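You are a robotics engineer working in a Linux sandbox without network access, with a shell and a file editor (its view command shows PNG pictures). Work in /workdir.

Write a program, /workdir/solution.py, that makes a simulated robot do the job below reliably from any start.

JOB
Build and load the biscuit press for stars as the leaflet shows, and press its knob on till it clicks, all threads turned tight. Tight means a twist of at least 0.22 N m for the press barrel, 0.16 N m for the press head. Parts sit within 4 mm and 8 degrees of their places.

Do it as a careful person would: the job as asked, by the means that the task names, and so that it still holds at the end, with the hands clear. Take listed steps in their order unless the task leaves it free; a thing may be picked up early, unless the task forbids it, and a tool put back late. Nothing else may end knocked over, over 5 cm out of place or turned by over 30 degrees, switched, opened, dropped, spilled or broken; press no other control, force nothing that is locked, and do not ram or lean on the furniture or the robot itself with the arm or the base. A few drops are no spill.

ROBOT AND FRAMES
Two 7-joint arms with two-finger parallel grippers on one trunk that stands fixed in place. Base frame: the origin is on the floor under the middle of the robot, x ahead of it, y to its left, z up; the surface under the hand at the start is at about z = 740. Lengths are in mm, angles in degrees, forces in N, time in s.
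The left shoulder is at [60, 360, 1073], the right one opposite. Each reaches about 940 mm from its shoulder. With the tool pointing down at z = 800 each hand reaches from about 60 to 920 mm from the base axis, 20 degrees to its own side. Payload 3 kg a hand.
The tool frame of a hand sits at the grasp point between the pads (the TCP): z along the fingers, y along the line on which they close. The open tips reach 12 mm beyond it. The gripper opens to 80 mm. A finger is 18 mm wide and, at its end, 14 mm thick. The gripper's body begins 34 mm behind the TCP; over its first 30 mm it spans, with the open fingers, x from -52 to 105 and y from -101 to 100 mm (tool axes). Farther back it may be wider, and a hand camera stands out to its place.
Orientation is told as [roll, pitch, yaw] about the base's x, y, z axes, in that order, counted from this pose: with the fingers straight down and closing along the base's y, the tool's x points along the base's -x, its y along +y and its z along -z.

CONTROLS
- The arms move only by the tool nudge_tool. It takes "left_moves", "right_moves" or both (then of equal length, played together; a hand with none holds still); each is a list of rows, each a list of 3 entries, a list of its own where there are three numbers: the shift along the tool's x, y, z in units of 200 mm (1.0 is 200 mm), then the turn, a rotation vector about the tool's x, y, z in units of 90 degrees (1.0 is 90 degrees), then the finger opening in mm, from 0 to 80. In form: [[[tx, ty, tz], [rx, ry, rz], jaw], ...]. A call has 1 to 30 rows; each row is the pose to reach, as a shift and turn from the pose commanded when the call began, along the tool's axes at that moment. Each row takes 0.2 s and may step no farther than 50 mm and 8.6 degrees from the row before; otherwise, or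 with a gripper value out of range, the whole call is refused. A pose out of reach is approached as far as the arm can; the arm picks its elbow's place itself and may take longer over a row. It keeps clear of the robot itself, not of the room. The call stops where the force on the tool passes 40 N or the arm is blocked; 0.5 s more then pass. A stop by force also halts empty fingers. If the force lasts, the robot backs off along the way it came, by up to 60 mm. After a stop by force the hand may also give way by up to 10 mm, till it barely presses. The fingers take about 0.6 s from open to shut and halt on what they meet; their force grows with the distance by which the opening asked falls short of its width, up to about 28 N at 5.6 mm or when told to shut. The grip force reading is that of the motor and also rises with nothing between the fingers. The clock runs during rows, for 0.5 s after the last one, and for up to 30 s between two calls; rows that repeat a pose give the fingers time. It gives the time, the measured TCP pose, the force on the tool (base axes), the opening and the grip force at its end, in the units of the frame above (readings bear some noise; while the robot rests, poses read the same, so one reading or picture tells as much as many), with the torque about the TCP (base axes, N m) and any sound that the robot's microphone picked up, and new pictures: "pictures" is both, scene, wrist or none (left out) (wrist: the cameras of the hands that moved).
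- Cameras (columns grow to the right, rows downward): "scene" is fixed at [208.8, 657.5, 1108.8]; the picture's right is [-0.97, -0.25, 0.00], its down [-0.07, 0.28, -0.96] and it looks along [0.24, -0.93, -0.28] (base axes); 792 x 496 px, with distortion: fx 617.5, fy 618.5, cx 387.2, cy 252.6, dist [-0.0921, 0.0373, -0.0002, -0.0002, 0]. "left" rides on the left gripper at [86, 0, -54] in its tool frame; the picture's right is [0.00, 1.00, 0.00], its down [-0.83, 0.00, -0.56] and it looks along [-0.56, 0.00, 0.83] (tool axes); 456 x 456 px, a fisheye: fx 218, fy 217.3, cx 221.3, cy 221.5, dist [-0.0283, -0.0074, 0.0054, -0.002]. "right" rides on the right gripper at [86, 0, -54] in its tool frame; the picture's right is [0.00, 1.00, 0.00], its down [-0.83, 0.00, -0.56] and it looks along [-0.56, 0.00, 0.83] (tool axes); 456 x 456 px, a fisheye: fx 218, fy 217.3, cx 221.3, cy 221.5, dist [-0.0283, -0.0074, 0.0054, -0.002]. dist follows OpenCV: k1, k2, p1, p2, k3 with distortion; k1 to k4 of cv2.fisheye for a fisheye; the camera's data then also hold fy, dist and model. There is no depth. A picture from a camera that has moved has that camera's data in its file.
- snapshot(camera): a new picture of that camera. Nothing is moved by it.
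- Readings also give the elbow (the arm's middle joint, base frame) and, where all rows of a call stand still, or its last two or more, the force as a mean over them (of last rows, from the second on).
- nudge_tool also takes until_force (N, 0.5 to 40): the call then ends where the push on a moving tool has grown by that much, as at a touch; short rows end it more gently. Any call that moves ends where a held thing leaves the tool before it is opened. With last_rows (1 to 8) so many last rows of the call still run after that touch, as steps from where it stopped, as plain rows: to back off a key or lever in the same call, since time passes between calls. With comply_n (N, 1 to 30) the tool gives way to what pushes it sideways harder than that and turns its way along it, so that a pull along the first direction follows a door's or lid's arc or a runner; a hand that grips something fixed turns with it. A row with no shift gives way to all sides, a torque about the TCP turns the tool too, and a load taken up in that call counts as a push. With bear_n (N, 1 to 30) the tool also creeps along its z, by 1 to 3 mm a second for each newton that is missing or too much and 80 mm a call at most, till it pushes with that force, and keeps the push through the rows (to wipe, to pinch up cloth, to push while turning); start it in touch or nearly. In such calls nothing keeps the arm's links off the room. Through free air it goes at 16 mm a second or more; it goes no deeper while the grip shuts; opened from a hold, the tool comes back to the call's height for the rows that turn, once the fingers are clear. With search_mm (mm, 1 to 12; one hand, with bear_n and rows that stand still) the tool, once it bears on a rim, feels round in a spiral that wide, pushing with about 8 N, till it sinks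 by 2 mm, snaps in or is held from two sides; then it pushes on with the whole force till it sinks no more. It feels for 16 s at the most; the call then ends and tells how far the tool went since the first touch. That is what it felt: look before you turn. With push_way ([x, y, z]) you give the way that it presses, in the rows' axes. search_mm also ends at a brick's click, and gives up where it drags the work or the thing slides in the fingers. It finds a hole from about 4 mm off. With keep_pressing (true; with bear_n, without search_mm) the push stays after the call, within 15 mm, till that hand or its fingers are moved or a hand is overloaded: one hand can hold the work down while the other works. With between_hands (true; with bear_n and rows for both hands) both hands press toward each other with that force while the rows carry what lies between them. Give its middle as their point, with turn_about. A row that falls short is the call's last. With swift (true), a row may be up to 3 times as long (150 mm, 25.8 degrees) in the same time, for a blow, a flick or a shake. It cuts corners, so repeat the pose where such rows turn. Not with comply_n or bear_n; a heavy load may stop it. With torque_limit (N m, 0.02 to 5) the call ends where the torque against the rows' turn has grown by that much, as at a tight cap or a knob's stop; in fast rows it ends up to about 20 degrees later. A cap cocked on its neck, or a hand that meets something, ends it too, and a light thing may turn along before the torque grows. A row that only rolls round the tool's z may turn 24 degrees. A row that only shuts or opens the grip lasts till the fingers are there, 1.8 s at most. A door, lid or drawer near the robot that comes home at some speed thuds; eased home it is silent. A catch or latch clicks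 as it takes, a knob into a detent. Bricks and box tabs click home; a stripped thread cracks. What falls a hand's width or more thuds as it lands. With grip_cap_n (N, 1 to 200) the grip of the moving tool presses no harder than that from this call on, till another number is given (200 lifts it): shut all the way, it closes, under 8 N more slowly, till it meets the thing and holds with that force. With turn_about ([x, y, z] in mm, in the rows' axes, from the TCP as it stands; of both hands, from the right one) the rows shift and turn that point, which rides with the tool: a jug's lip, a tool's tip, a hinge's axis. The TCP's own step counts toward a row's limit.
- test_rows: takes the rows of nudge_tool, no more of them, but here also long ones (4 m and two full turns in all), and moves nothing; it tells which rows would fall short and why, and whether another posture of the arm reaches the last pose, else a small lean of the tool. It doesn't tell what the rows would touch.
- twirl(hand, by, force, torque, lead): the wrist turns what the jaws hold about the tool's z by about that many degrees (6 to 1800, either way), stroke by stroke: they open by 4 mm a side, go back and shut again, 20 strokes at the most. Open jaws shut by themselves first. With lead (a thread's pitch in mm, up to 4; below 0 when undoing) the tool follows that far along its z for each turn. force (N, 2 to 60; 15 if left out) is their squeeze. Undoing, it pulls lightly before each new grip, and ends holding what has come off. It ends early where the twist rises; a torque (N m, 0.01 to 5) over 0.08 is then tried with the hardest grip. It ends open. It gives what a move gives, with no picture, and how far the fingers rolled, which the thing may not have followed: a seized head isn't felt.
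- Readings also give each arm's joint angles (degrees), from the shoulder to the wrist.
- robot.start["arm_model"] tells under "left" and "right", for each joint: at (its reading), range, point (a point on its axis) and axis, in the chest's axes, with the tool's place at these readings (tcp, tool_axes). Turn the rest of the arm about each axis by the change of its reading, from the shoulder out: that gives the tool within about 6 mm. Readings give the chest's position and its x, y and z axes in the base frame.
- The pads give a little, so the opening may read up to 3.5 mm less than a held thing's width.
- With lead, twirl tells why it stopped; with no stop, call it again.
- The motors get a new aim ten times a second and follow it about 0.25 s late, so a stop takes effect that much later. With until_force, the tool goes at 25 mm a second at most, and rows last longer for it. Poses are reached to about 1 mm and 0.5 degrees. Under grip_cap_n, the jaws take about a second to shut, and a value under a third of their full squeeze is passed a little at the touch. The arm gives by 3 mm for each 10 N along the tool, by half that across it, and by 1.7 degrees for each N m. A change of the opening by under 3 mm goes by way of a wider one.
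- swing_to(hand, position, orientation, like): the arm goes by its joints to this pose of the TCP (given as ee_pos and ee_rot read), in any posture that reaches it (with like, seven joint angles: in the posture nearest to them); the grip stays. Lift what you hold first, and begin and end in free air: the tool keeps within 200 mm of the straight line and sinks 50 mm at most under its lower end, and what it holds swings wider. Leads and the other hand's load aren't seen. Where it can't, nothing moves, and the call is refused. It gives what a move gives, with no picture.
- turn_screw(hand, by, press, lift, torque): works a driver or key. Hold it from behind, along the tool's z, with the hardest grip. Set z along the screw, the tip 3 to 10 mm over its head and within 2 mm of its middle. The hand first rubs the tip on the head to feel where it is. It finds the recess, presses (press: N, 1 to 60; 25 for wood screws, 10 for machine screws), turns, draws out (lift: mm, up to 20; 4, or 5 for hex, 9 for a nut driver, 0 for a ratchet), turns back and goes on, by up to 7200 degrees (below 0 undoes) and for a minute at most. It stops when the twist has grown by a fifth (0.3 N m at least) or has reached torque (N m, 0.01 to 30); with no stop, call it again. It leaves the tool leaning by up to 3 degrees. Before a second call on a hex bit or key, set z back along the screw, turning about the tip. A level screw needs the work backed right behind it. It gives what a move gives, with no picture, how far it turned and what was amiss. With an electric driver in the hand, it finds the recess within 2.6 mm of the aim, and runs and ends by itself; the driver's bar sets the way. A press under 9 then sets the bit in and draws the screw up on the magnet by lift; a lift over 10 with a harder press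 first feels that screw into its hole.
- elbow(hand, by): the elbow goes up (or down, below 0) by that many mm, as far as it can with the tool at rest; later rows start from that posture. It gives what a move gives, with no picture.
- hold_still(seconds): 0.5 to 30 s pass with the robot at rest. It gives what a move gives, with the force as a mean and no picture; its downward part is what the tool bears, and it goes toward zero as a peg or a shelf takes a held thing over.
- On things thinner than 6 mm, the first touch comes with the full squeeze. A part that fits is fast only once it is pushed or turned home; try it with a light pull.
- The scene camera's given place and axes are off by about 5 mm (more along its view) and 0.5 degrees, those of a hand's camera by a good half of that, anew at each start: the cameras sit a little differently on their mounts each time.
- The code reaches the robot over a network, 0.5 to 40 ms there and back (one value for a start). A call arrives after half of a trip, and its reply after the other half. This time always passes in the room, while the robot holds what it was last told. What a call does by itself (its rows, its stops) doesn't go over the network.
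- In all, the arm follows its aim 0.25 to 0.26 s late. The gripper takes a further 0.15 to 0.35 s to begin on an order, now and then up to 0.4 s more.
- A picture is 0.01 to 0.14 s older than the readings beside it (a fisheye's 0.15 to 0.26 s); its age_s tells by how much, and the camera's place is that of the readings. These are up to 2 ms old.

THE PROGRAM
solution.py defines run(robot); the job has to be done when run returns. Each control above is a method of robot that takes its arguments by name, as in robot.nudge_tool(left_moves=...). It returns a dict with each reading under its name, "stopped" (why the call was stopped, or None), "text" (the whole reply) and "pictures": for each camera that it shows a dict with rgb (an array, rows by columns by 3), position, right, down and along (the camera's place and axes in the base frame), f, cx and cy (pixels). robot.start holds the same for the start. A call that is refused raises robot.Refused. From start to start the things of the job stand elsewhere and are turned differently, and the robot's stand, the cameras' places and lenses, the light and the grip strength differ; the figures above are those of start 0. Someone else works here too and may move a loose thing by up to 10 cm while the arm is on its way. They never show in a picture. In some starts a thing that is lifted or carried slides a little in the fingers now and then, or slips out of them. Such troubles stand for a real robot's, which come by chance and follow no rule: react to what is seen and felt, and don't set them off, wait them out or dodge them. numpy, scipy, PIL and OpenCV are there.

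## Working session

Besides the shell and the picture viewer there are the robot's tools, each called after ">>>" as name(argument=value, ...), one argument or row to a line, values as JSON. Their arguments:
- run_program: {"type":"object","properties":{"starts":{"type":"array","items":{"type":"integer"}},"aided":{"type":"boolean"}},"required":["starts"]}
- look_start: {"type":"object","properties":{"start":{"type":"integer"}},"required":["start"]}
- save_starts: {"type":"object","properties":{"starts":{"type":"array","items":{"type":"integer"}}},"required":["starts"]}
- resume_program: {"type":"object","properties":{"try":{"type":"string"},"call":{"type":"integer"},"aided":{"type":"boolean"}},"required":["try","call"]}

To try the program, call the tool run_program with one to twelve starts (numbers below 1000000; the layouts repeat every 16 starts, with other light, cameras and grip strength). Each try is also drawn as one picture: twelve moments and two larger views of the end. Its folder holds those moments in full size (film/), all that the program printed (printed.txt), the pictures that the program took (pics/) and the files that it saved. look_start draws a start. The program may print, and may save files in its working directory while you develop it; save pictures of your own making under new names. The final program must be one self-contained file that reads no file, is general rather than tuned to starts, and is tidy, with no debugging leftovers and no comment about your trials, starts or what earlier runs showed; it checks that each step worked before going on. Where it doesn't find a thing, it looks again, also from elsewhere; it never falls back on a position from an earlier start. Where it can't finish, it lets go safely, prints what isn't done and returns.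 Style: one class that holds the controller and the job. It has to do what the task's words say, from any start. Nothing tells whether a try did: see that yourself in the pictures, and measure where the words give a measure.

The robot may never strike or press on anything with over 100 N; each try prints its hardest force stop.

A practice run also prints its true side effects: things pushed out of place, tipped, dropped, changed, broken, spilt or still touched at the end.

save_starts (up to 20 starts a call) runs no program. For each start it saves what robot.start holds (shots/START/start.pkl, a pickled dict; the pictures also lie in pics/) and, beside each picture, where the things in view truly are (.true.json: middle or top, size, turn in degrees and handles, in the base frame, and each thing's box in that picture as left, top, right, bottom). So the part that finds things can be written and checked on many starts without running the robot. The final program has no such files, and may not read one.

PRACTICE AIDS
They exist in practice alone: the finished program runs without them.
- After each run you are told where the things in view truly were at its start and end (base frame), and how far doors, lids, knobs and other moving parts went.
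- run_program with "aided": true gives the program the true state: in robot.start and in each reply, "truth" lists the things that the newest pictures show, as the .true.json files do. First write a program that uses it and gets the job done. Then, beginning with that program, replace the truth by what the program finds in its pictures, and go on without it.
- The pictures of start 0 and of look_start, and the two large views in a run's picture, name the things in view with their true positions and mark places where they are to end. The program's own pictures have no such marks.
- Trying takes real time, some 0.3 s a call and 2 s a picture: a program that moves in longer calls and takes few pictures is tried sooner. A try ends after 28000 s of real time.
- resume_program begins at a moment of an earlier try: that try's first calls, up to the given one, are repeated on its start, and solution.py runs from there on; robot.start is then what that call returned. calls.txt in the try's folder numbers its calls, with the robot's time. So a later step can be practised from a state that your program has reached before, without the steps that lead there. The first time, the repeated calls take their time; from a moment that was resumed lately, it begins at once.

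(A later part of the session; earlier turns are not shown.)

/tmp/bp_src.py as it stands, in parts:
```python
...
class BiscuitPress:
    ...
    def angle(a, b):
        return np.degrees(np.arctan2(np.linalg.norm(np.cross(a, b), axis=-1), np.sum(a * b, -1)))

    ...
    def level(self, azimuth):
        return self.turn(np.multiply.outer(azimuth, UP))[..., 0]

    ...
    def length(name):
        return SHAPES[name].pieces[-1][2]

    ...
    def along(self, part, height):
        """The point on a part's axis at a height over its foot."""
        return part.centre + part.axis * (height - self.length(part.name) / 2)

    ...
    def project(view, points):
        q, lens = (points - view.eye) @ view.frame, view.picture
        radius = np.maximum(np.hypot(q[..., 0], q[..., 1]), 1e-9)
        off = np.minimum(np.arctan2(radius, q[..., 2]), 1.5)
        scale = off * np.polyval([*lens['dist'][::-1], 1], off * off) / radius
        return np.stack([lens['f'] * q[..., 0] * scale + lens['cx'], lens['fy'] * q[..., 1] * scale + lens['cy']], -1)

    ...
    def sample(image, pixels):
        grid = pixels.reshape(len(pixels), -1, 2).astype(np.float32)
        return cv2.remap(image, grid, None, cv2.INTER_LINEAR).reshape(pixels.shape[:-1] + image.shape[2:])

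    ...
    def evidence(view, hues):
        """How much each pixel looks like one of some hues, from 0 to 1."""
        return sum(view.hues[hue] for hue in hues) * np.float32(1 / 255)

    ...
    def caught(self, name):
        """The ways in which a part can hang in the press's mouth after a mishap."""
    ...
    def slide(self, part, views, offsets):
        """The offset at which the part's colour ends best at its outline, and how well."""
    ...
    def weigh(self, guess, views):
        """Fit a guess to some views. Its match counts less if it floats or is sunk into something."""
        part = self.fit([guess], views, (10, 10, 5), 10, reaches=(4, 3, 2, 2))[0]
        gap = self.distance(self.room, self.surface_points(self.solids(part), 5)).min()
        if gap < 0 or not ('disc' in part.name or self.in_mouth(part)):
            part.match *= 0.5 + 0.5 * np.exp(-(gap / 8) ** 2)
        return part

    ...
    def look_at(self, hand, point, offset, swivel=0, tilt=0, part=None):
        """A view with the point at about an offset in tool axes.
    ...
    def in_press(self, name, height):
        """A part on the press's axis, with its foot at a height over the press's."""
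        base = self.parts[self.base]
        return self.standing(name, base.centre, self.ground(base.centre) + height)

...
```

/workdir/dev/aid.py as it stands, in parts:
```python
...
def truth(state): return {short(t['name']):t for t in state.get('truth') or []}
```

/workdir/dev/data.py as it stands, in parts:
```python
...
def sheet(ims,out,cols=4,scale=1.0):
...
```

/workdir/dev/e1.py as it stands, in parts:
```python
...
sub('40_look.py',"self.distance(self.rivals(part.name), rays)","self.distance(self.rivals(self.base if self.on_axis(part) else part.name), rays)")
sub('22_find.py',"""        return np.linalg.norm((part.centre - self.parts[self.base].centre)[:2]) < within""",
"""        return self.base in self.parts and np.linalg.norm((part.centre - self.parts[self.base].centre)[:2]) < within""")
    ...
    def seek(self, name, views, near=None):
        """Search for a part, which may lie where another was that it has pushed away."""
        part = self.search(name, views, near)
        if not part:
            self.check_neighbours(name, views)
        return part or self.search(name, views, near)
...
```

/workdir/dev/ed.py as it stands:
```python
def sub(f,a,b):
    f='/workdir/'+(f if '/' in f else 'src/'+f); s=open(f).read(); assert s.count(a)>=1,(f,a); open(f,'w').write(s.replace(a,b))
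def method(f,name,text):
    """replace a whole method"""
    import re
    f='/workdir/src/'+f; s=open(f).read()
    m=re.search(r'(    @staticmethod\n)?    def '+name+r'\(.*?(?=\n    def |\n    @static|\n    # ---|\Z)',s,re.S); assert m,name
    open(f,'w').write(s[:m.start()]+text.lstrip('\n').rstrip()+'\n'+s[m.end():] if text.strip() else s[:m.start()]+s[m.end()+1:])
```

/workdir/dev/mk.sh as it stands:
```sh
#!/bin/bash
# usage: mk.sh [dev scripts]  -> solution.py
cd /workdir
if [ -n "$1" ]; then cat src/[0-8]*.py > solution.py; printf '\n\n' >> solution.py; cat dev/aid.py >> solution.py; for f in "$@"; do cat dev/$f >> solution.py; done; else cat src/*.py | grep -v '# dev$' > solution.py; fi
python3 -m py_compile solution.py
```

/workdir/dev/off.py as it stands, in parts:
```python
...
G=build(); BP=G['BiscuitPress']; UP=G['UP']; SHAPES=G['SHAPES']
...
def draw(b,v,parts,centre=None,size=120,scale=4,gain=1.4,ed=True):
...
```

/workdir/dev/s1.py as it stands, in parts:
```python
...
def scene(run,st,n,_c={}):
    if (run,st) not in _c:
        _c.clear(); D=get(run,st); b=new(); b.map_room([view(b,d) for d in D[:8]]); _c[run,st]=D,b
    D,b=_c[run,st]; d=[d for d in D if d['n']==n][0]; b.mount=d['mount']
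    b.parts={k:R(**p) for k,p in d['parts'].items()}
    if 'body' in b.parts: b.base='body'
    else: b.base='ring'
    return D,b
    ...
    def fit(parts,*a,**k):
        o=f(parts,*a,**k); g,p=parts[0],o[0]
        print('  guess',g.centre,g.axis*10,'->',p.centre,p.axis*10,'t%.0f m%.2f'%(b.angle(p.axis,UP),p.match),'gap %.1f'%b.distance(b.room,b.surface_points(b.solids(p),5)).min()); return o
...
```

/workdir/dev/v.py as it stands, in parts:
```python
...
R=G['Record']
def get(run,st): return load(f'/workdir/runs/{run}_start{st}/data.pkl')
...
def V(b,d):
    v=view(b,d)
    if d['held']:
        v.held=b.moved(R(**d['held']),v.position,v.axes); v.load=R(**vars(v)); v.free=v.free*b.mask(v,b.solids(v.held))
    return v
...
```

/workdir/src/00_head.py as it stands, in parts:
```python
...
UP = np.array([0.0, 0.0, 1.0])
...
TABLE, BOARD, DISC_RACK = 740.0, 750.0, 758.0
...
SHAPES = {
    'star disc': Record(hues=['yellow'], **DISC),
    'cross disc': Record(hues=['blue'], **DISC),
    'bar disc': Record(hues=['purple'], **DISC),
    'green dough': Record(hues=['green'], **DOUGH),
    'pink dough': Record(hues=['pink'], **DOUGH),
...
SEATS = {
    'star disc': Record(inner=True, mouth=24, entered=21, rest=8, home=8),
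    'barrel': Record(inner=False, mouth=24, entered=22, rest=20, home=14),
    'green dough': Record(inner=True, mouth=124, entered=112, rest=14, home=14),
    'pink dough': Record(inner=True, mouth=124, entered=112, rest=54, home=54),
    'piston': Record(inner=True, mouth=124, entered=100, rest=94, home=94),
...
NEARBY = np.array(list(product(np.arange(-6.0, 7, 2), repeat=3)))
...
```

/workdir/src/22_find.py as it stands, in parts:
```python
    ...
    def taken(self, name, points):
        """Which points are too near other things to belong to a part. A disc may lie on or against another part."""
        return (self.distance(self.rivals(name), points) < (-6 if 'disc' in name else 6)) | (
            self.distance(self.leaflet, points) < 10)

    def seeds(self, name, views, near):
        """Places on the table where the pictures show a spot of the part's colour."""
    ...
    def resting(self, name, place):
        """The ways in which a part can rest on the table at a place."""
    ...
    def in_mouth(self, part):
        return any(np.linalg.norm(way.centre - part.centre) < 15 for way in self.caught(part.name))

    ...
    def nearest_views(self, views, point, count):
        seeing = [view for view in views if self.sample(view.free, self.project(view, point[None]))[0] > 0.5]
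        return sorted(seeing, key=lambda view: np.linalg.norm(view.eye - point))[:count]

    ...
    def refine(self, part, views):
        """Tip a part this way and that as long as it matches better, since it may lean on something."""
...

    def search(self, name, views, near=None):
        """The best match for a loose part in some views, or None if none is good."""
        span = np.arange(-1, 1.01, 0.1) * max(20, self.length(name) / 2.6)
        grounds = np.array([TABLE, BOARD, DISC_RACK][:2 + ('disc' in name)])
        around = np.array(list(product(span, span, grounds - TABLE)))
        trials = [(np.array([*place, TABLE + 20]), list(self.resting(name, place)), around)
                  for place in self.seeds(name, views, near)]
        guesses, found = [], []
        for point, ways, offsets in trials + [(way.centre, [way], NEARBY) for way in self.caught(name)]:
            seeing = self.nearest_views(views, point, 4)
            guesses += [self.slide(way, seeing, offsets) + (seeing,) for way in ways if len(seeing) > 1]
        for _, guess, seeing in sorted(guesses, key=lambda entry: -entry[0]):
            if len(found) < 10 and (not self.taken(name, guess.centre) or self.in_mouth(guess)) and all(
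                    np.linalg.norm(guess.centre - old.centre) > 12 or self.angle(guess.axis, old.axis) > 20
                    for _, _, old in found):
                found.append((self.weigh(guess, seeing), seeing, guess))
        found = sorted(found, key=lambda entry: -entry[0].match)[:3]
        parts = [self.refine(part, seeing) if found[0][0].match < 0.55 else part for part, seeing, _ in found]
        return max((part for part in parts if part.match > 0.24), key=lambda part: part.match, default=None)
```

```bash
cd /workdir; cat src/60_screw.py src/70_job.py src/90_run.py; cat dev/t1.py; cat dev/s1.py dev/s3.py dev/ed.py
```

```text
    # ------------------------------------------------------------ screwing

    def sweep(self, load, part, solids):
        """The widest range of azimuths through which the right hand can turn a part."""
        first, best = None, (0, 0)
        for azimuth in np.arange(20, 380, 5) + self.bearing('right', part.centre):
            pose = self.holding(load, part, azimuth)
            free = self.margin('right', [pose]) > 18 and self.clearance('right', [pose], OPEN, solids) > 2
            first = (azimuth if first is None else first) if free else None
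            if free and azimuth - first > best[1] - best[0]:
                best = first, azimuth
        spare = max(best[1] - best[0] - 130, 0) / 2
        return best[0] + spare, best[1] - spare

    def plan_brace(self, body, height, solids):
        """A level grip of the left hand round the press."""
        holds = (self.best_hold('left', self.gripped('body', height, 4, slant), body, OPEN, solids, 0, (-85, -75))
                 for slant in (88, 75))
        return min(holds, key=lambda hold: hold.cost)

    def workplace(self):
        """The nearest place where the press can stand while one hand holds it and the other turns its head."""
        here = self.parts[self.base].centre
        solids = self.room + [solid for name in ('knob', 'cross disc', 'bar disc') if name in self.parts
                              for solid in self.solids(self.parts[name])]
        roomy = self.distance(self.rivals(self.base) + self.room[1:], np.array([*here[:2], TABLE + 8])) > 40
        for place in [here[:2]] * int(roomy) + self.free_places(self.base, here)[:150]:
            body = self.standing('body', place, TABLE)
            brace = self.plan_brace(body, 82, solids)
            if brace.cost < 25:
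                arm = self.arm_solids('left', *self.holding(brace.load, body, brace.azimuth), 50)
                low, high = self.sweep(self.turning_grip('head'), self.standing('head', place, TABLE + 112), solids + arm)
                if high - low >= 60:
                    return body
        raise RuntimeError('there is no room to work on the press')

    def plan_in_air(self, place):
        """How the left hand holds the ring, as low over a place as it can, and the right hand's range there."""
        solids = self.obstacles('left', parked=True)
        for height in (70, 100, 130, 160):
            brace = self.plan_brace(self.standing('body', place, TABLE + height), 12, solids)
            if brace.cost < 25:
                arm = self.arm_solids('left', *self.holding(brace.load, brace.part, brace.azimuth), OPEN)
                low, high = self.sweep(self.held['right'], brace.part, self.obstacles('right', parked=True) + arm)
                if high - low >= 30:
                    return brace, (low, high)
        raise LookupError('the hands cannot both get at the press')

    def turning_grip(self, name):
        return self.gripped(name, *SHAPES[name].grips[0], 43 * (name == 'head'))

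    def azimuth(self, near):
        """The right hand's azimuth, told in the turn nearest to another."""
        across = self.pose('right')[1][:, 1]
        return near + (np.degrees(np.arctan2(across[1], across[0])) + 270 - near) % 360 - 180

    def twist(self):
        """The clockwise twist between the hands: the lesser of what the two wrists feel."""
        return min(-side * self.reading(hand, 'moment')[2] for hand, side in HANDS.items())

    def stroke(self, part, start, end, step, **options):
        """Turn what the right hand grips along the thread. Returns how far it went."""
        load = self.relative(part, *self.pose('right'))
        angles = np.linspace(0, start - end, int(np.ceil((start - end) / step)) + 1)[1:]
        self.nudge('right', [(part.centre - PITCH * angle / 360 * UP - spin @ self.pose('right')[1] @ load.centre,
                              spin @ self.pose('right')[1]) for angle in angles for spin in [self.turn(-angle * UP)]],
                   **options)
        return start - self.azimuth(end)

    def regrip(self, load, part, azimuth):
        """Open the right hand, take it round the part to an azimuth and shut it again."""
        carried, self.held['right'] = self.held['right'], None
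        self.set_jaws('right', OPEN)
        start = self.azimuth(azimuth - 90)
        way = [self.holding(load, part, between) for between in np.linspace(start, azimuth, int(abs(azimuth - start) / 7) + 2)]
        self.nudge('right', self.line(self.pose('right'), way[0]) + way[1:])
        self.settle('right', *way[-1], 0.6)
        self.set_jaws('right', SHUT)
        self.held['right'] = carried and load
        if not -4 < self.reading('right', 'width') - self.grip_width(load) < 2:
            raise LookupError(f'the fingers lost the {part.name}')

    def take_to_turn(self, part):
        """Grip a part of the press with the right hand at the start of a stroke. Returns the strokes' range."""
        load = self.turning_grip(part.name)
        low, high = self.sweep(load, part, self.obstacles('right'))
        if high - low < 30:
            raise LookupError(f'there is no room to turn the {part.name}')
        gripped = self.grasp(Record(hand='right', load=load, part=part, width=OPEN, azimuth=high))
        part.centre[:2] = self.moved(gripped, *self.pose('right')).centre[:2]
        return low, high

    def run_down(self, barrel):
        """Screw the barrel into the ring, which the table holds still while the hand presses on it."""
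        low, high = self.take_to_turn(barrel)
        turned, home = 0, self.in_press('barrel', SEATS['barrel'].home).centre[2]
        while turned < 760:
            if turned:
                self.regrip(self.turning_grip('barrel'), barrel, high)
            self.bear(10)
            start = self.pose('right')[0]
            angle = self.stroke(barrel, high, low, 8)
            self.shift('right', (start - self.pose('right')[0]) * [1, 1, 0])
            turned += max(angle, 20)
            barrel.centre[2] = max(barrel.centre[2] - PITCH * angle / 360, home)

    def bear(self, force):
        for _ in range(5):
            missing = force - self.reading('right', 'contact_force')[2]
            if missing < 1.5:
                break
            self.shift('right', -min(0.4 * missing, 3) * UP)

    def tighten(self, part, twist, low, high, push, seated):
        """Turn a part with the right hand, against the left, until it is tight. Returns how far it turned.

        Long strokes end where the twist rises; from there it goes on by small steps.
        """
        turned, steps, firm = 0, 12 * seated, 0
        for _ in range(120):
            if self.azimuth((low + high) / 2) < low + 4:
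                self.regrip(self.turning_grip(part.name), part, high)
                self.bear(push)
            now = self.azimuth((low + high) / 2)
            if steps or self.twist() > 0.12:
                angle, steps = self.stroke(part, now, now - 1.5, 1), max(steps - 1, 0)
                firm += self.twist() >= 0.8 * twist
                if self.twist() >= twist or firm == 5:
                    return turned + angle
            else:
                angle = self.stroke(part, now, low, 4, torque_limit=0.14)
                steps = 8 * bool(self.state['stopped'])
            turned += angle
            part.centre[2] -= PITCH * angle / 360
            if turned > 1000:
                break
        raise LookupError(f'the {part.name} does not get tight')

    # ------------------------------------------------------------ the job

    def find_press(self, hand):
        """Two views of the press. It is sought anew if it has been moved, and stood up if it has fallen."""
        for _ in range(3):
            if self.base in self.parts:
                top = max((self.parts[name] for name in self.together(self.base)), key=lambda part: part.centre[2])
                views = self.close_views(hand, top)
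                if self.sight_press(views):
                    return views
            base, views = self.locate(self.base, hand)
            if self.note(self.steady(base)).axis[2] < 0.9:
                self.rearrange(base, views)
        raise LookupError('the press does not stand as it should')

    def inspect(self, name, hand):
        """Look at the press. Returns whether a part sits in it; if not, the part counts as lost."""
        self.parts[name] = self.in_press(name, SEATS[name].rest)
        self.lost[name] = self.parts[name]
        views = self.find_press(self.nearest_hand(self.parts[name].centre, hand))
        if self.shows_inside(name, views) if SEATS[name].inner else self.height_on_top(name, views) < SEATS[name].rest + 3:
            del self.lost[name]
        if name in self.lost or name.endswith(('disc', 'dough')):
            del self.parts[name]
        return name not in self.lost

    def shows_inside(self, name, views):
        """Whether a part's colour fills the press when seen from above, and shows no higher than its seat from aside."""
        seat, part = SEATS[name], self.in_press(name, SEATS[name].rest)
        above = self.look_at(views[0].hand, self.along(part, seat.mouth - seat.rest), (86, 0, 60))
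        face = self.along(part, SHAPES[name].pieces[0][2]) + [16 * self.level(azimuth) for azimuth in range(0, 360, 15)]
        colour = self.evidence(above, SHAPES[name].hues + ['dark'] * (name == 'piston'))
        _, seen = self.slide(part, views, np.outer(np.arange(0, seat.mouth - seat.rest + 8, 2), UP))
        print('       inside %.2f %.0f' % (self.sample(colour, self.project(above, face)).mean(), seen.centre[2] - part.centre[2]))  # dev
        return self.sample(colour, self.project(above, face)).mean() > 0.55 and (
            name == 'piston' or seen.centre[2] < part.centre[2] + 8)

    def height_on_top(self, name, views):
        """How high a part's foot is over the press's; infinite unless it is seen to sit there, straight."""
        seat = SEATS[name]
        fits = [self.fit([self.in_press(name, height)], views, 4, 6, reaches=(4, 3, 2, 2))[0]
                for height in (seat.rest, seat.home)]
        seen = max(fits, key=lambda part: part.match)
        *aside, height = seen.centre - self.in_press(name, 0).centre
        print('       on top', np.round(aside, 1), round(height - seat.home, 1), round(self.angle(seen.axis, UP)), round(seen.match, 2))  # dev
        straight = seen.match > 0.25 and np.hypot(*aside) < 4 and self.angle(seen.axis, UP) < 8
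        return height if straight and height > seat.home - 3 else np.inf

    def measure(self, name):
        """Look at the press and note how far a threaded part has gone down. Returns the height of its foot."""
        height = self.height_on_top(name, self.find_press('right'))
        if name in self.parts:
            self.parts[name] = self.in_press(name, np.clip(height, SEATS[name].home, SEATS[name].rest))
        return height

    def fetch(self, name):
        """Pick a part up so that it can go into the press, if need be after making room. Returns the hand."""
        shape = SHAPES[name]
        for _ in range(4):
            part, views = self.locate(name)
            part = self.note(self.steady(part))
            hold = self.plan_pick(part, lambda hand, load: self.plan_insert(hand, load).cost, views[0].hand)
            if hold.cost < np.inf:
                self.lift(hold, views)
                return hold.hand
            usual = self.gripped(name, *shape.grips[0], shape.slant)
            if min(self.plan_insert(hand, usual).cost for hand in HANDS) == np.inf:
                part, views = self.locate(self.base)
            self.rearrange(part, views)
        raise LookupError(f'the {name} cannot be taken in a fit grip')

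    def rearrange(self, part, views):
        """Stand a part up on a free place or, if no hand can get at it, take one of its neighbours away."""
        press = [name for name in self.together(self.base) if name != part.name or name == self.base]
        loose = [name for name in self.parts if name in SEATS and name not in press or press == [name]]
        spans = {name: np.linalg.norm(self.parts[name].centre - part.centre) for name in loose}
        for name in sorted((name for name in loose if spans[name] < 170), key=spans.get):
            mover, seeing = (part, views) if name == part.name else self.locate(name)
            rest = partial(self.plan_rest, away=None if mover is part else part)
            capsized = mover.axis[2] < -0.5 and not self.two_ended(name)
            hold = self.plan_pick(self.steady(mover), lambda hand, load: self.angle(load.axis, UP) if capsized else
                                  rest(hand, load).cost, seeing[0].hand)
            if hold.cost < np.inf:
                self.lift(hold, seeing)
                hand = self.hand_over(hold.hand) if capsized else hold.hand
                return self.set_down(hand, rest(hand, self.held[hand]))
        raise LookupError(f'no hand can get at the {part.name}')

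    def add(self, name):
        """Put a part into the press, unless it has dropped right in."""
        if self.base in self.lost:
            self.find_press('right')
        last_seen = self.lost.get(name) or self.parts.get(name)
        if self.troubles and last_seen and self.on_axis(last_seen, 40) and self.inspect(name, 'right'):
            return
        hand = self.fetch(name)
        self.insert(hand)
        if name == 'knob':
            self.press_home(hand)
        self.shift(hand, 0.7 * UP)
        self.release(hand)
        if not self.inspect(name, hand):
            raise LookupError(f'the {name} is not in its place')

    def press_home(self, hand):
        """Push the knob down until it clicks."""
        for _ in range(16):
            if any(sound in str(self.state.get('heard')) for sound in ('snap', 'click')):
                return
            if self.reading(hand, 'contact_force')[2] > 28:
                break
            self.shift(hand, -1.5 * UP, 0.75)
        raise LookupError('the knob does not click')

    def screw_barrel(self):
        """Run the barrel down on the table, then tighten it in the air, where the left hand can get at the ring."""
        if self.troubles:
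            self.measure('barrel')
        self.park('left')
        if self.base == 'ring':
            self.run_down(self.parts['barrel'])
            place = self.parts.pop('ring').centre
            self.parts['body'], self.base = self.standing('body', place, self.ground(place)), 'body'
            del self.parts['barrel']
        else:
            self.take_to_turn(self.parts['body'])
        station = self.workplace()
        self.held['right'] = self.turning_grip('body')
        del self.parts['body']
        self.shift('right', 30 * UP, 10)
        brace, (low, high) = self.plan_in_air(station.centre)
        self.travel('right', *self.holding(self.held['right'], brace.part, high))
        self.check_load('right')
        self.settle('right', *self.holding(self.held['right'], brace.part, high))
        self.grasp(brace)
        self.tighten(brace.part, TWISTS['barrel'], low, high, 0, True)
        self.release('left')
        self.park('left')
        self.set_down('right', Record(cost=0, part=station, azimuth=self.azimuth(high)))
        self.note(station)
        if SEATS['barrel'].home + 3.5 < self.measure('barrel') < np.inf:
            raise LookupError('the barrel is not right down')

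    def screw_head(self):
        """Hold the barrel with the left hand and turn the head tight with the right."""
        if self.troubles:
            self.measure('head')
        self.park('right')
        brace = self.plan_brace(self.parts['body'], 82, self.obstacles('left'))
        if brace.cost == np.inf:
            raise RuntimeError('the left hand cannot get at the press')
        self.grasp(brace)
        low, high = self.take_to_turn(self.parts['head'])
        self.bear(4)
        self.tighten(self.parts['head'], TWISTS['head'], low, high, 4, False)
        self.release('right')
        self.release('left')
        if self.measure('head') > SEATS['head'].home + 2.5:
            raise LookupError('the head is not right down')

    def empty_hands(self):
        """Let go of what the hands grip, and set down what they carry."""
        for hand in HANDS:
            if not self.held[hand] and self.pose(hand)[0][2] < 1000:
                self.release(hand)
        for hand in HANDS:
            if self.held[hand]:
                self.park(self.other(hand))
                if self.awkward[hand]:
                    self.park(hand)
                self.set_down(hand)

    def withdraw(self):
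        self.empty_hands()
        for hand in HANDS:
            self.park(hand)

    def attempt(self, step):
        """Do a step; if it goes wrong, begin it again with empty hands. Returns whether it got done."""
        self.awkward = {hand: [] for hand in HANDS}
        for self.troubles in range(10):
            try:
                if self.troubles:
                    self.empty_hands()
                step()
                return True
            except (LookupError, ValueError, self.robot.Refused) as trouble:
                print(f'Trying again: {trouble}')
            except RuntimeError as trouble:
                print(f'Giving up: {trouble}')
                break
        return False

    def work(self):
        """Do the steps in the leaflet's order, and leave the hands empty and clear."""
        steps = [('look the table over', self.take_stock)]
        for name in SEATS:
            steps.append((f'put the {name} on', partial(self.add, name)))
            if name in TWISTS:
                steps.append((f'screw the {name} tight', self.screw_barrel if name == 'barrel' else self.screw_head))
        while steps and self.attempt(steps[0][1]):
            steps.pop(0)
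        self.attempt(self.withdraw)
        if steps:
            print('Not done:', ', '.join(words for words, _ in steps))


def run(robot):
    BiscuitPress(robot).work()
from s1 import *
for st,ns,name in ((162,(466,468),'head'),(163,(331,333),'piston'),(174,(530,532),'piston')):
    D,b=scene('036',st,ns[1]); vs=[V(b,d) for d in D if d['n'] in ns]; b.troubles=1; t=time.time(); tr=vs[1].truth[name]
    p=b.seek(name,vs,b.parts[name].centre); print(st,p and (p.centre-tr['centre'],b.angle(p.axis,UP),p.match),time.time()-t,b.parts['knob'].centre)
    if name=='piston':
        s=b.fit([b.in_press(name,94)],vs,4,6,reaches=(4,3,2,2))[0]; print('   upright',s.match,b.angle(s.axis,UP),s.centre-b.in_press(name,94).centre)
        from s3 import ready,H
        ready(b); b.note(p); print(H(b.plan_pick(p,lambda hand,load:b.plan_insert(hand,load).cost,'right')))
import re
for run,sts in (('036',(160,161,162,164,165,166,167,168,169,171)),('033',(4,5,7,9,10,14))):
  for st in sts:
    ns=[int(l.split()[0]) for l in open(f'../runs/{run}_start{st}/log.txt') if 'inspect piston' in l]
    for n in ns:
        D,b=scene(run,st,n); vs=[V(b,d) for d in D if d['n']<=n][-3:]
        out=[]
        for use in (vs[:2],vs):
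            s=b.fit([b.in_press('piston',94)],use,4,6,reaches=(4,3,2,2))[0]; out.append('%.2f %.0f %s'%(s.match,b.angle(s.axis,UP),s.centre-b.in_press('piston',94).centre))
        print(run,st,out)
from v import *
def scene(run,st,n,_c={}):
    if (run,st) not in _c:
        _c.clear(); D=get(run,st); b=new(); b.map_room([view(b,d) for d in D[:8]]); _c[run,st]=D,b
    D,b=_c[run,st]; d=[d for d in D if d['n']==n][0]; b.mount=d['mount']
    b.parts={k:R(**p) for k,p in d['parts'].items()}
    if 'body' in b.parts: b.base='body'
    else: b.base='ring'
    return D,b
if __name__=='__main__':
  for run,st,ns,name in (('033',5,(402,404),'head'),('033',5,(449,451),'head'),('033',7,(348,350),'piston'),('033',7,(381,383),'piston')):
    D,b=scene(run,st,ns[0]); vs=[V(b,d) for d in D if d['n'] in ns]
    f=b.fit
    def fit(parts,*a,**k):
        o=f(parts,*a,**k); g,p=parts[0],o[0]
        print('  guess',g.centre,g.axis*10,'->',p.centre,p.axis*10,'t%.0f m%.2f'%(b.angle(p.axis,UP),p.match),'gap %.1f'%b.distance(b.room,b.surface_points(b.solids(p),5)).min()); return o
    b.fit=fit
    print(name,vs[0].truth[name]['centre'],vs[0].truth[name]['tilt']); t=time.time()
    p=b.search(name,vs,b.parts[name].centre); print(p.centre,p.match,time.time()-t); del b.fit
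from s1 import *
from p1 import H
def ready(b):
    b.state={}
    for h in ('left','right'): b.state.update({h+'_ee_pos':G['PARKED'][h],h+'_ee_rot':[0,0,0],h+'_width':50})
if __name__=='__main__':
  for run,st,ns,name in (('034',108,(110,112),'star disc'),('034',106,(89,91),'star disc'),('034',111,(142,144),'barrel'),('034',96,(420,422),'piston'),('034',97,(563,565),'knob'),('034',101,(409,411),'head')):
    D,b=scene(run,st,ns[1]); vs=[V(b,d) for d in D if d['n'] in ns]; ready(b); tr=vs[1].truth[name]
    p=b.search(name,vs,np.array(tr['centre'])); print(st,name,len(vs),p and (p.centre-tr['centre'],b.angle(p.axis,UP),tr['tilt'],p.match))
    if not p: continue
    b.note(p); t=time.time()
    h=b.plan_pick(p,lambda hand,load:b.plan_insert(hand,load).cost,'right'); print('  insert',H(h),'%.0fs'%(time.time()-t))
    cap=p.axis[2]<-.5
    h=b.plan_pick(p,lambda hand,load:b.angle(load.axis,UP) if cap else b.plan_rest(hand,load).cost,'right'); print('  rest',H(h),'%.0fs'%(time.time()-t))
    if st in (96,108,106):
        m=b.parts[b.base]; h=b.plan_pick(m,lambda hand,load:b.plan_rest(hand,load,p).cost,'right'); print('  press',H(h), h.cost<np.inf and b.plan_rest(h.hand,h.load,p).part.centre)
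    if cap:
      for giver in ('left','right'):
        ready(b); taker=b.other(giver); part=b.part(name,G['MEETING_PLACE'],[0,G['HANDS'][taker],0]); b.parts.pop(name,0)
        g=b.best_hold(giver,h.load,part,80,b.obstacles(giver,name),0); print('  give',H(g),end=' ')
        pos,ax=b.holding(h.load,part,g.azimuth); from scipy.spatial.transform import Rotation as Ro
        b.state.update({giver+'_ee_pos':pos,giver+'_ee_rot':Ro.from_matrix(ax@G['TOOL_DOWN']).as_euler('xyz',degrees=True),giver+'_width':b.grip_width(h.load)}); b.held[giver]=h.load
        l=b.gripped(name,*SHAPES[name].grips[0],0); k=b.best_hold(taker,l,b.load(giver),80,b.obstacles(taker),0); print('take',H(k),ax[:,0],k.cost<np.inf and b.holding(l,part,k.azimuth)[1][:,0]); b.held[giver]=None
def sub(f,a,b):
    f='/workdir/'+(f if '/' in f else 'src/'+f); s=open(f).read(); assert s.count(a)>=1,(f,a); open(f,'w').write(s.replace(a,b))
def method(f,name,text):
    """replace a whole method"""
    import re
    f='/workdir/src/'+f; s=open(f).read()
    m=re.search(r'(    @staticmethod\n)?    def '+name+r'\(.*?(?=\n    def |\n    @static|\n    # ---|\Z)',s,re.S); assert m,name
    open(f,'w').write(s[:m.start()]+text.lstrip('\n').rstrip()+'\n'+s[m.end():] if text.strip() else s[:m.start()]+s[m.end()+1:])
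```

```bash
cd /workdir/dev; cat v.py; cat > t1.py <<'E'
from s1 import *
def test(b,vs,label):
    b.troubles=1
    up=b.in_press('piston',94)
    su=b.slide(up,vs,G['NEARBY']/3)[0]
    sc=max((b.slide(w,vs,G['NEARBY']) for w in b.caught('piston')),key=lambda e:e[0])
    # rod only
    G['SHAPES']['rod']=R(hues=['pale'],pieces=[(6,0,51,.5),(4,51,63,.5)],rims=[])
    rod=b.in_press('rod',128)
    s=b.fit([rod],vs,(2,2,2),2,reaches=(4,3,2,2))[0]
    print(label,'slide up %.2f caught %.2f'%(su,sc[0]),'rod m%.2f'%s.match,s.centre-rod.centre,'rodslide %.2f'%b.slide(rod,vs,G['NEARBY']/3)[0])
for st,ns in ((163,(331,333)),(174,(530,532))):
    D,b=scene('036',st,ns[1]); vs=[V(b,d) for d in D if d['n'] in ns]; test(b,vs,'PERCHED %d'%st)
for run,sts in (('036',(160,161,162,164,165,166,167,168,169,171)),('033',(4,5,7,9,10,14))):
  for st in sts:
    ns=[int(l.split()[0]) for l in open(f'../runs/{run}_start{st}/log.txt') if 'inspect piston' in l]
    for n in ns:
        D,b=scene(run,st,n); vs=[V(b,d) for d in D if d['n']<=n][-3:]
        test(b,vs[:2],'%s %d %s'%(run,st,vs[0].truth and vs[0].truth.get('piston',{}).get('centre')))
E
time python3 t1.py; python3 v.py 036 163 331:@piston 333:@piston
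```

```text
"""v.py run start  n1 n2 ... : list views or draw them"""
from off import *
R=G['Record']
def get(run,st): return load(f'/workdir/runs/{run}_start{st}/data.pkl')
def restore(D,d):
    b=new(); b.mount=d['mount']
    for h in ('left','right'): view(b,[e for e in D if e['hand']==h][0])
    b.parts={n:R(**p) for n,p in d['parts'].items()}
    return b
def V(b,d):
    v=view(b,d)
    if d['held']:
        v.held=b.moved(R(**d['held']),v.position,v.axes); v.load=R(**vars(v)); v.free=v.free*b.mask(v,b.solids(v.held))
    return v
if __name__=='__main__':
    D=get(*sys.argv[1:3])
    if len(sys.argv)==3: print(' '.join('%d:%s%s'%(d['n'],d['tag'].split('/')[-1],d['hand'][0].upper()) for d in D))
    else:
        ims=[]
        for a in sys.argv[3:]:
            n,*name=a.split(':'); d=[d for d in D if d['n']==int(n)][0]; b=restore(D,d); v=V(b,d)
            if not name: ims.append(np.clip(v.picture['rgb']*1.3,0,255).astype(np.uint8)); continue
            size=int(name[1]) if len(name)>1 else 152; name=name[0].replace('_',' ')
            if name=='held': ims.append(draw(b,v.load,[v.held],size=size,scale=456//size))
            else: ims.append(draw(b,v,[b.parts[name[1:]] if name[0]=='@' else true(b,v.truth[name])],size=size,scale=456//size))
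        sheet(ims,'/tmp/o.png',3)
PERCHED 163 slide up 0.12 caught 0.33 rod m0.02 [-0.3 -0.3  0. ] rodslide 0.07
PERCHED 174 slide up 0.11 caught 0.40 rod m0.02 [-0.  -0.2 -0. ] rodslide 0.05
036 160 [558.0, -15.0, 882.0] slide up 0.15 caught 0.20 rod m0.22 [-0.2 -0.4 -1.1] rodslide 0.19
036 161 [548.0, 20.0, 882.0] slide up 0.12 caught 0.20 rod m0.27 [-0.4  0.3 -1.4] rodslide 0.33
036 162 [715.0, -193.0, 882.0] slide up 0.15 caught 0.22 rod m0.28 [ 0.3  1.  -1.8] rodslide 0.33
036 164 [699.0, 28.0, 882.0] slide up 0.10 caught 0.18 rod m0.12 [ 0.3 -0.3 -0.5] rodslide 0.12
036 165 [626.0, 5.0, 882.0] slide up 0.15 caught 0.21 rod m0.26 [ 0.3 -0.6 -1. ] rodslide 0.32
036 166 [466.0, 82.0, 882.0] slide up 0.19 caught 0.22 rod m0.29 [ 0.1  0.7 -2. ] rodslide 0.34
036 167 [500.0, -59.0, 882.0] slide up 0.24 caught 0.20 rod m0.34 [ 0.3 -0.4 -1.2] rodslide 0.31
036 168 [629.0, 3.0, 882.0] slide up 0.19 caught 0.22 rod m0.27 [ 1.  -0.1 -3.1] rodslide 0.34
036 169 [415.0, 10.0, 882.0] slide up 0.22 caught 0.22 rod m0.26 [ 0.2  0.6 -2. ] rodslide 0.33
036 171 [624.0, 48.0, 882.0] slide up 0.23 caught 0.22 rod m0.32 [-0.5  0.3 -1.7] rodslide 0.35
033 4 [698.0, 27.0, 882.0] slide up 0.14 caught 0.19 rod m0.13 [ 0.7 -0.3 -0.8] rodslide 0.11
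033 5 [624.0, 7.0, 882.0] slide up 0.29 caught 0.24 rod m0.25 [-0.4 -0.  -1.8] rodslide 0.24
033 9 [414.0, 10.0, 882.0] slide up 0.18 caught 0.21 rod m0.29 [-0.1  0.1 -1.6] rodslide 0.31
033 14 [580.0, -2.0, 882.0] slide up 0.18 caught 0.22 rod m0.28 [-0.2  0.9 -2.4] rodslide 0.27
real	1m54.840s
user	1m48.222s
sys	0m2.153s
```

View /tmp/o.png

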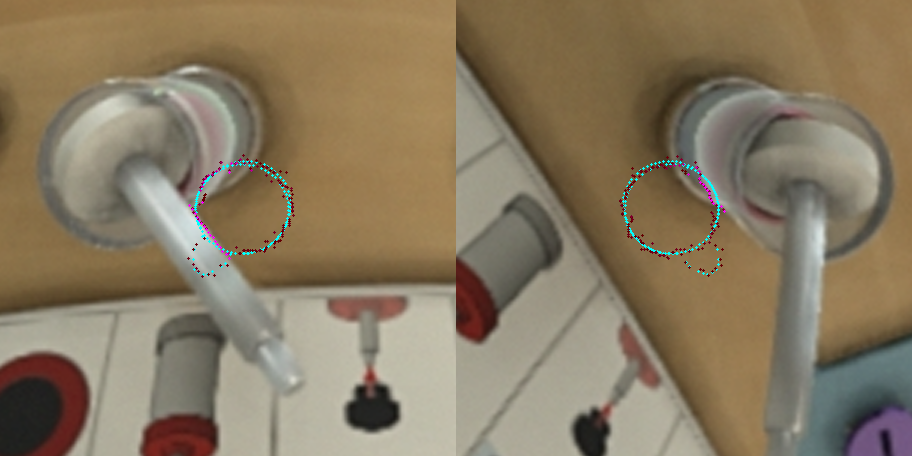

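```bash
cd /workdir/dev; cat > t1.py <<'E'
from s1 import *
ims=[]
for st,ns in ((163,(331,333)),(174,(530,532))):
    D,b=scene('036',st,ns[1]); vs=[V(b,d) for d in D if d['n'] in ns]; b.troubles=1
    tr=vs[1].truth; print(tr['piston'],tr['ring']['centre'],b.parts['body'].centre)
    for off in (G['NEARBY']*0,G['NEARBY']/2,G['NEARBY']):
        s,w=max((b.slide(w,vs,off) for w in b.caught('piston')),key=lambda e:e[0])
        p=b.weigh(w,vs)
        print('%.2f'%s,w.centre-tr['piston']['centre'],'->',p.centre-tr['piston']['centre'],p.axis,p.match)
    p=b.seek('piston',vs,b.parts['piston'].centre); print('seek',p.centre-tr['piston']['centre'],p.axis,p.match)
    ims+=[draw(b,v,[p],size=152,scale=3) for v in vs]
sheet(ims,'/tmp/o.png',4)
E
python3 t1.py
```

```text
{'name': 'press piston', 'centre': [619.0, 48.0, 879.0], 'size': [42.0, 42.0, 97.0], 'yaw': 5.0, 'tilt': 52, 'foot_top_z': [826.0, 932.0]} [599.0, 22.0, 752.0] [599.8  22.2 802. ]
0.11 [0.5 1.3 0.2] -> [-1.6 -1.3  0.1] [0.5 0.6 0.6] 0.3095582340809938
0.23 [3.5 4.3 3.2] -> [3.6 5.4 6.6] [0.5 0.6 0.6] 0.20216174116759222
0.33 [4.5 7.3 6.2] -> [4.6 6.5 8. ] [0.5 0.6 0.6] 0.2554813450973817
seek [4.6 6.5 8. ] [0.5 0.6 0.6] 0.2554813450973817
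{'name': 'press piston', 'centre': [556.0, -21.0, 878.0], 'size': [42.0, 42.0, 97.0], 'yaw': -73.0, 'tilt': 54, 'foot_top_z': [826.0, 931.0]} [581.0, -1.0, 752.0] [580.8  -1.  802. ]
0.02 [ 5.1 47.1  1.2] -> [ 5.4 46.4  2.7] [-0.4  0.7  0.6] 0.08413878033817927
0.23 [-1.2  0.2  4.2] -> [-1.6 -0.4  3.5] [-0.7 -0.5  0.6] 0.1956156178582724
0.40 [-6.1 -4.4  7.2] -> [-8.  -4.3  8.3] [-0.6 -0.5  0.6] 0.29185977540247376
seek [-8.  -4.3  8.3] [-0.6 -0.5  0.6] 0.29185977540247376
```

View /tmp/o.png

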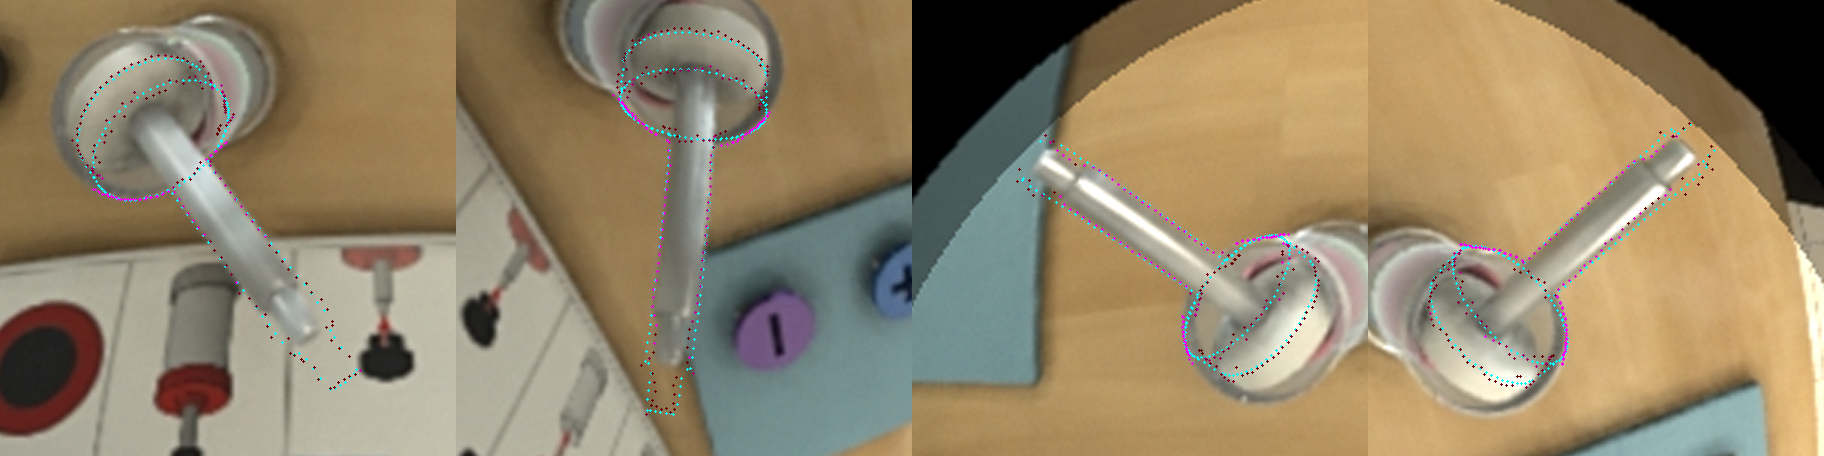

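```bash
cd /workdir/dev; cat > /tmp/e.py <<'E'
from ed import *
method('22_find.py','search','''
    def search(self, name, views, near=None):
        """The best match for a loose part in some views, or None if none is good."""
        span = np.arange(-1, 1.01, 0.1) * max(20, self.length(name) / 2.6)
        grounds = np.array([TABLE, BOARD, DISC_RACK][:2 + ('disc' in name)])
        around = np.array(list(product(span, span, grounds - TABLE)))
        guesses, found = [], []
        for place in self.seeds(name, views, near):
            seeing = self.nearest_views(views, np.array([*place, TABLE + 20]), 4)
            guesses += [(*self.slide(way, seeing, around), seeing) for way in self.resting(name, place) if seeing[1:]]
        for way in self.caught(name):
            seeing = self.nearest_views(views, way.centre, 4)
            guesses += [(self.slide(way, seeing, NEARBY)[0], way, seeing)] if seeing[1:] else []
        for _, guess, seeing in sorted(guesses, key=lambda entry: -entry[0]):
            if len(found) < 10 and (not self.taken(name, guess.centre) or self.in_mouth(guess)) and all(
                    np.linalg.norm(guess.centre - old.centre) > 12 or self.angle(guess.axis, old.axis) > 20
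                    for _, _, old in found):
                found.append((self.weigh(guess, seeing), seeing, guess))
        found = sorted(found, key=lambda entry: -entry[0].match)[:3]
        parts = [part if found[0][0].match > 0.55 or self.in_mouth(part) else self.refine(part, seeing)
                 for part, seeing, _ in found]
        return max((part for part in parts if part.match > 0.24), key=lambda part: part.match, default=None)
''')
sub('70_job.py','''        return self.sample(colour, self.project(above, face)).mean() > 0.55 and (
            name == 'piston' or seen.centre[2] < part.centre[2] + 8)
''','''        if name == 'piston':
            sunk = all(self.slide(way, views, NEARBY)[0] < score + 0.13 for way in self.caught(name))
        else:
            sunk = seen.centre[2] < part.centre[2] + 8
        return sunk and self.sample(colour, self.project(above, face)).mean() > 0.55
''')
sub('70_job.py','_, seen = self.slide(part, views, np.outer','score, seen = self.slide(part, views, np.outer')
E
PYTHONPATH=. python3 /tmp/e.py; head -20 off.py;  ./mk.sh d1.py d3.py; cat > t1.py <<'E'
from s1 import *
ims=[]
def sc(b,vs):
    up=b.in_press('piston',94)
    return 'up %.2f caught %.2f'%(b.slide(up,vs,np.outer(np.arange(0,38,2),UP))[0],max(b.slide(w,vs,G['NEARBY'])[0] for w in b.caught('piston')))
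for st,ns in ((163,(331,333)),(174,(530,532))):
    D,b=scene('036',st,ns[1]); vs=[V(b,d) for d in D if d['n'] in ns]; b.troubles=1
    tr=vs[1].truth
    p=b.seek('piston',vs,b.parts['piston'].centre); print('seek',p and (p.centre-tr['piston']['centre'],p.axis,p.match),sc(b,vs))
    if p: ims+=[draw(b,v,[p],size=152,scale=3) for v in vs]
sheet(ims,'/tmp/o.png',4)
for run,sts in (('036',(160,161,162,164,165,166)),('033',(4,5))):
  for st in sts:
    ns=[int(l.split()[0]) for l in open(f'../runs/{run}_start{st}/log.txt') if 'inspect piston' in l]
    for n in ns:
        D,b=scene(run,st,n); vs=[V(b,d) for d in D if d['n']<=n][-3:]; b.troubles=1
        print(st,sc(b,vs[:2]))
E
python3 t1.py
```

```text
import sys,glob,pickle,time,numpy as np,cv2
sys.path.insert(0,'/workdir/dev')
from data import *
from base import ori
def build(pat='[0-8]*'):
    src=''.join(open(f).read() for f in sorted(glob.glob('/workdir/src/'+pat+'.py')))
    open('/tmp/bp_src.py','w').write(src); G={}; exec(compile(src,'/tmp/bp_src.py','exec'),G); return G
G=build(); BP=G['BiscuitPress']; UP=G['UP']; SHAPES=G['SHAPES']
def short(n): return n.replace('press ','').replace('chilled ','').replace('nose ','')
def new():
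    return BP(G['Record'](start={}))
def view(b,d):
    v=b.read_picture(d['hand'],d['pic'],np.array(d['pos'],float),ori(*d['rot']),d['width']); v.tag=d['tag']; v.truth={short(t['name']):t for t in d['truth'] or []}; return v
def true(b,t):
    n=short(t['name']); ti=np.radians(t.get('tilt',0)); ya=np.radians(t['yaw'])
    return b.part(n,t['centre'],[np.sin(ti)*np.sin(ya),-np.sin(ti)*np.cos(ya),np.cos(ti)])
def draw(b,v,parts,centre=None,size=120,scale=4,gain=1.4,ed=True):
    c=b.project(v,parts[0].centre if centre is None else centre)
    M=np.array([[scale,0,(size/2-c[0])*scale],[0,scale,(size/2-c[1])*scale]])
    im=cv2.warpAffine(np.clip(v.picture['rgb']*gain*(0.6+0.4*v.free[...,None]),0,255).astype(np.uint8),M,(size*scale,size*scale),flags=cv2.INTER_CUBIC)
seek (array([-1.6, -1.3,  0.1]), array([0.5, 0.6, 0.6]), np.float64(0.3095582340809938)) up 0.34 caught 0.33
seek (array([-0.6,  1.1,  0.5]), array([-0.6, -0.5,  0.6]), np.float64(0.3020498885589792)) up 0.31 caught 0.40
160 up 0.36 caught 0.20
161 up 0.38 caught 0.20
162 up 0.38 caught 0.22
164 up 0.17 caught 0.18
165 up 0.39 caught 0.21
166 up 0.40 caught 0.22
4 up 0.14 caught 0.19
5 up 0.37 caught 0.24
```

```bash
cd /workdir/dev; cat > /tmp/e.py <<'E'
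from ed import *
method('70_job.py','shows_inside','''
    def shows_inside(self, name, views):
        """Whether a part's colour fills the press when seen from above, and it isn't caught in the mouth."""
        seat, part = SEATS[name], self.in_press(name, SEATS[name].rest)
        above = self.look_at(views[0].hand, self.along(part, seat.mouth - seat.rest), (86, 0, 60))
        face = self.along(part, SHAPES[name].pieces[0][2]) + 16 * self.level(np.arange(0, 360, 15))
        colour = self.evidence(above, SHAPES[name].hues + ['dark'] * (name == 'piston'))
        if name == 'piston':
            upright = self.slide(part, views, NEARBY / 3)[0]
            sunk = all(self.slide(way, views, NEARBY)[0] < upright + 0.14 for way in self.caught(name))
        else:
            _, seen = self.slide(part, views, np.outer(np.arange(0, seat.mouth - seat.rest + 8, 2), UP))
            sunk = seen.centre[2] < part.centre[2] + 8
        print('       inside %.2f' % self.sample(colour, self.project(above, face)).mean(), sunk)  # dev
        return sunk and self.sample(colour, self.project(above, face)).mean() > 0.55
''')
E
PYTHONPATH=. python3 /tmp/e.py; ./mk.sh d1.py d3.py; cat aid.py
```

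```text
np.set_printoptions(precision=1,suppress=True,linewidth=200)
def short(n): return n.replace('press ','').replace('chilled ','').replace('nose ','')
def true(b,t):
    n=short(t['name']); ti=np.radians(t.get('tilt',0)); ya=np.radians(t['yaw'])
    return b.part(n,t['centre'],[np.sin(ti)*np.sin(ya),-np.sin(ti)*np.cos(ya),np.cos(ti)])
def truth(state): return {short(t['name']):t for t in state.get('truth') or []}
```

>>> run_program(
  starts=[176],
  aided=true,
)

```text
start 176: the program ran to its end; ended at 1054 s after 574 calls; force stops 0; side effects: none; picture: runs/037_start176/film.png
truly, at the start (base frame, mm): nose ring middle [560.0, -15.0, 752.0], turned -135.0 degrees; star disc middle [389.0, 113.0, 761.0], turned 89.0 degrees; chilled green dough middle [353.0, -66.0, 760.0], turned -157.0 degrees; chilled pink dough middle [566.0, -98.0, 760.0], turned 84.0 degrees; press piston middle [427.0, -403.0, 798.0], turned -54.0 degrees; press barrel middle [628.0, -392.0, 795.0], turned -143.0 degrees; press head middle [441.0, -196.0, 753.0], turned -172.0 degrees; press knob middle [601.0, -174.0, 755.0], turned -96.0 degrees; bar disc middle [569.0, 111.0, 761.0], turned 89.0 degrees; cross disc middle [479.0, 112.0, 761.0], turned 89.0 degrees; disc board middle [480.0, 154.0, 749.0], turned -91.0 degrees; parts board middle [480.0, -335.0, 745.0], turned -90.0 degrees; press leaflet middle [775.0, -92.0, 873.0], turned -91.0 degrees
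truly, at the end (base frame, mm): nose ring middle [557.0, -15.0, 752.0], turned -67.0 degrees; star disc middle [556.0, -16.0, 751.0], turned 170.0 degrees; chilled green dough middle [557.0, -16.0, 774.0], turned 128.0 degrees; chilled pink dough middle [556.0, -16.0, 814.0], turned 81.0 degrees; press piston middle [556.0, -16.0, 882.0], turned -16.0 degrees; press barrel middle [557.0, -15.0, 809.0], turned 160.0 degrees; press head middle [557.0, -15.0, 865.0], turned -179.0 degrees; press knob middle [556.0, -16.0, 934.0], turned -140.0 degrees; parts board middle [480.0, -335.0, 745.0], turned -90.0 degrees; press leaflet middle [776.0, -92.0, 873.0], turned -91.0 degrees
DONE
Trying again: the barrel was let fall
Trying again: the green dough was let fall
Trying again: the pink dough is no longer where it was
Trying again: the knob was let fall
```

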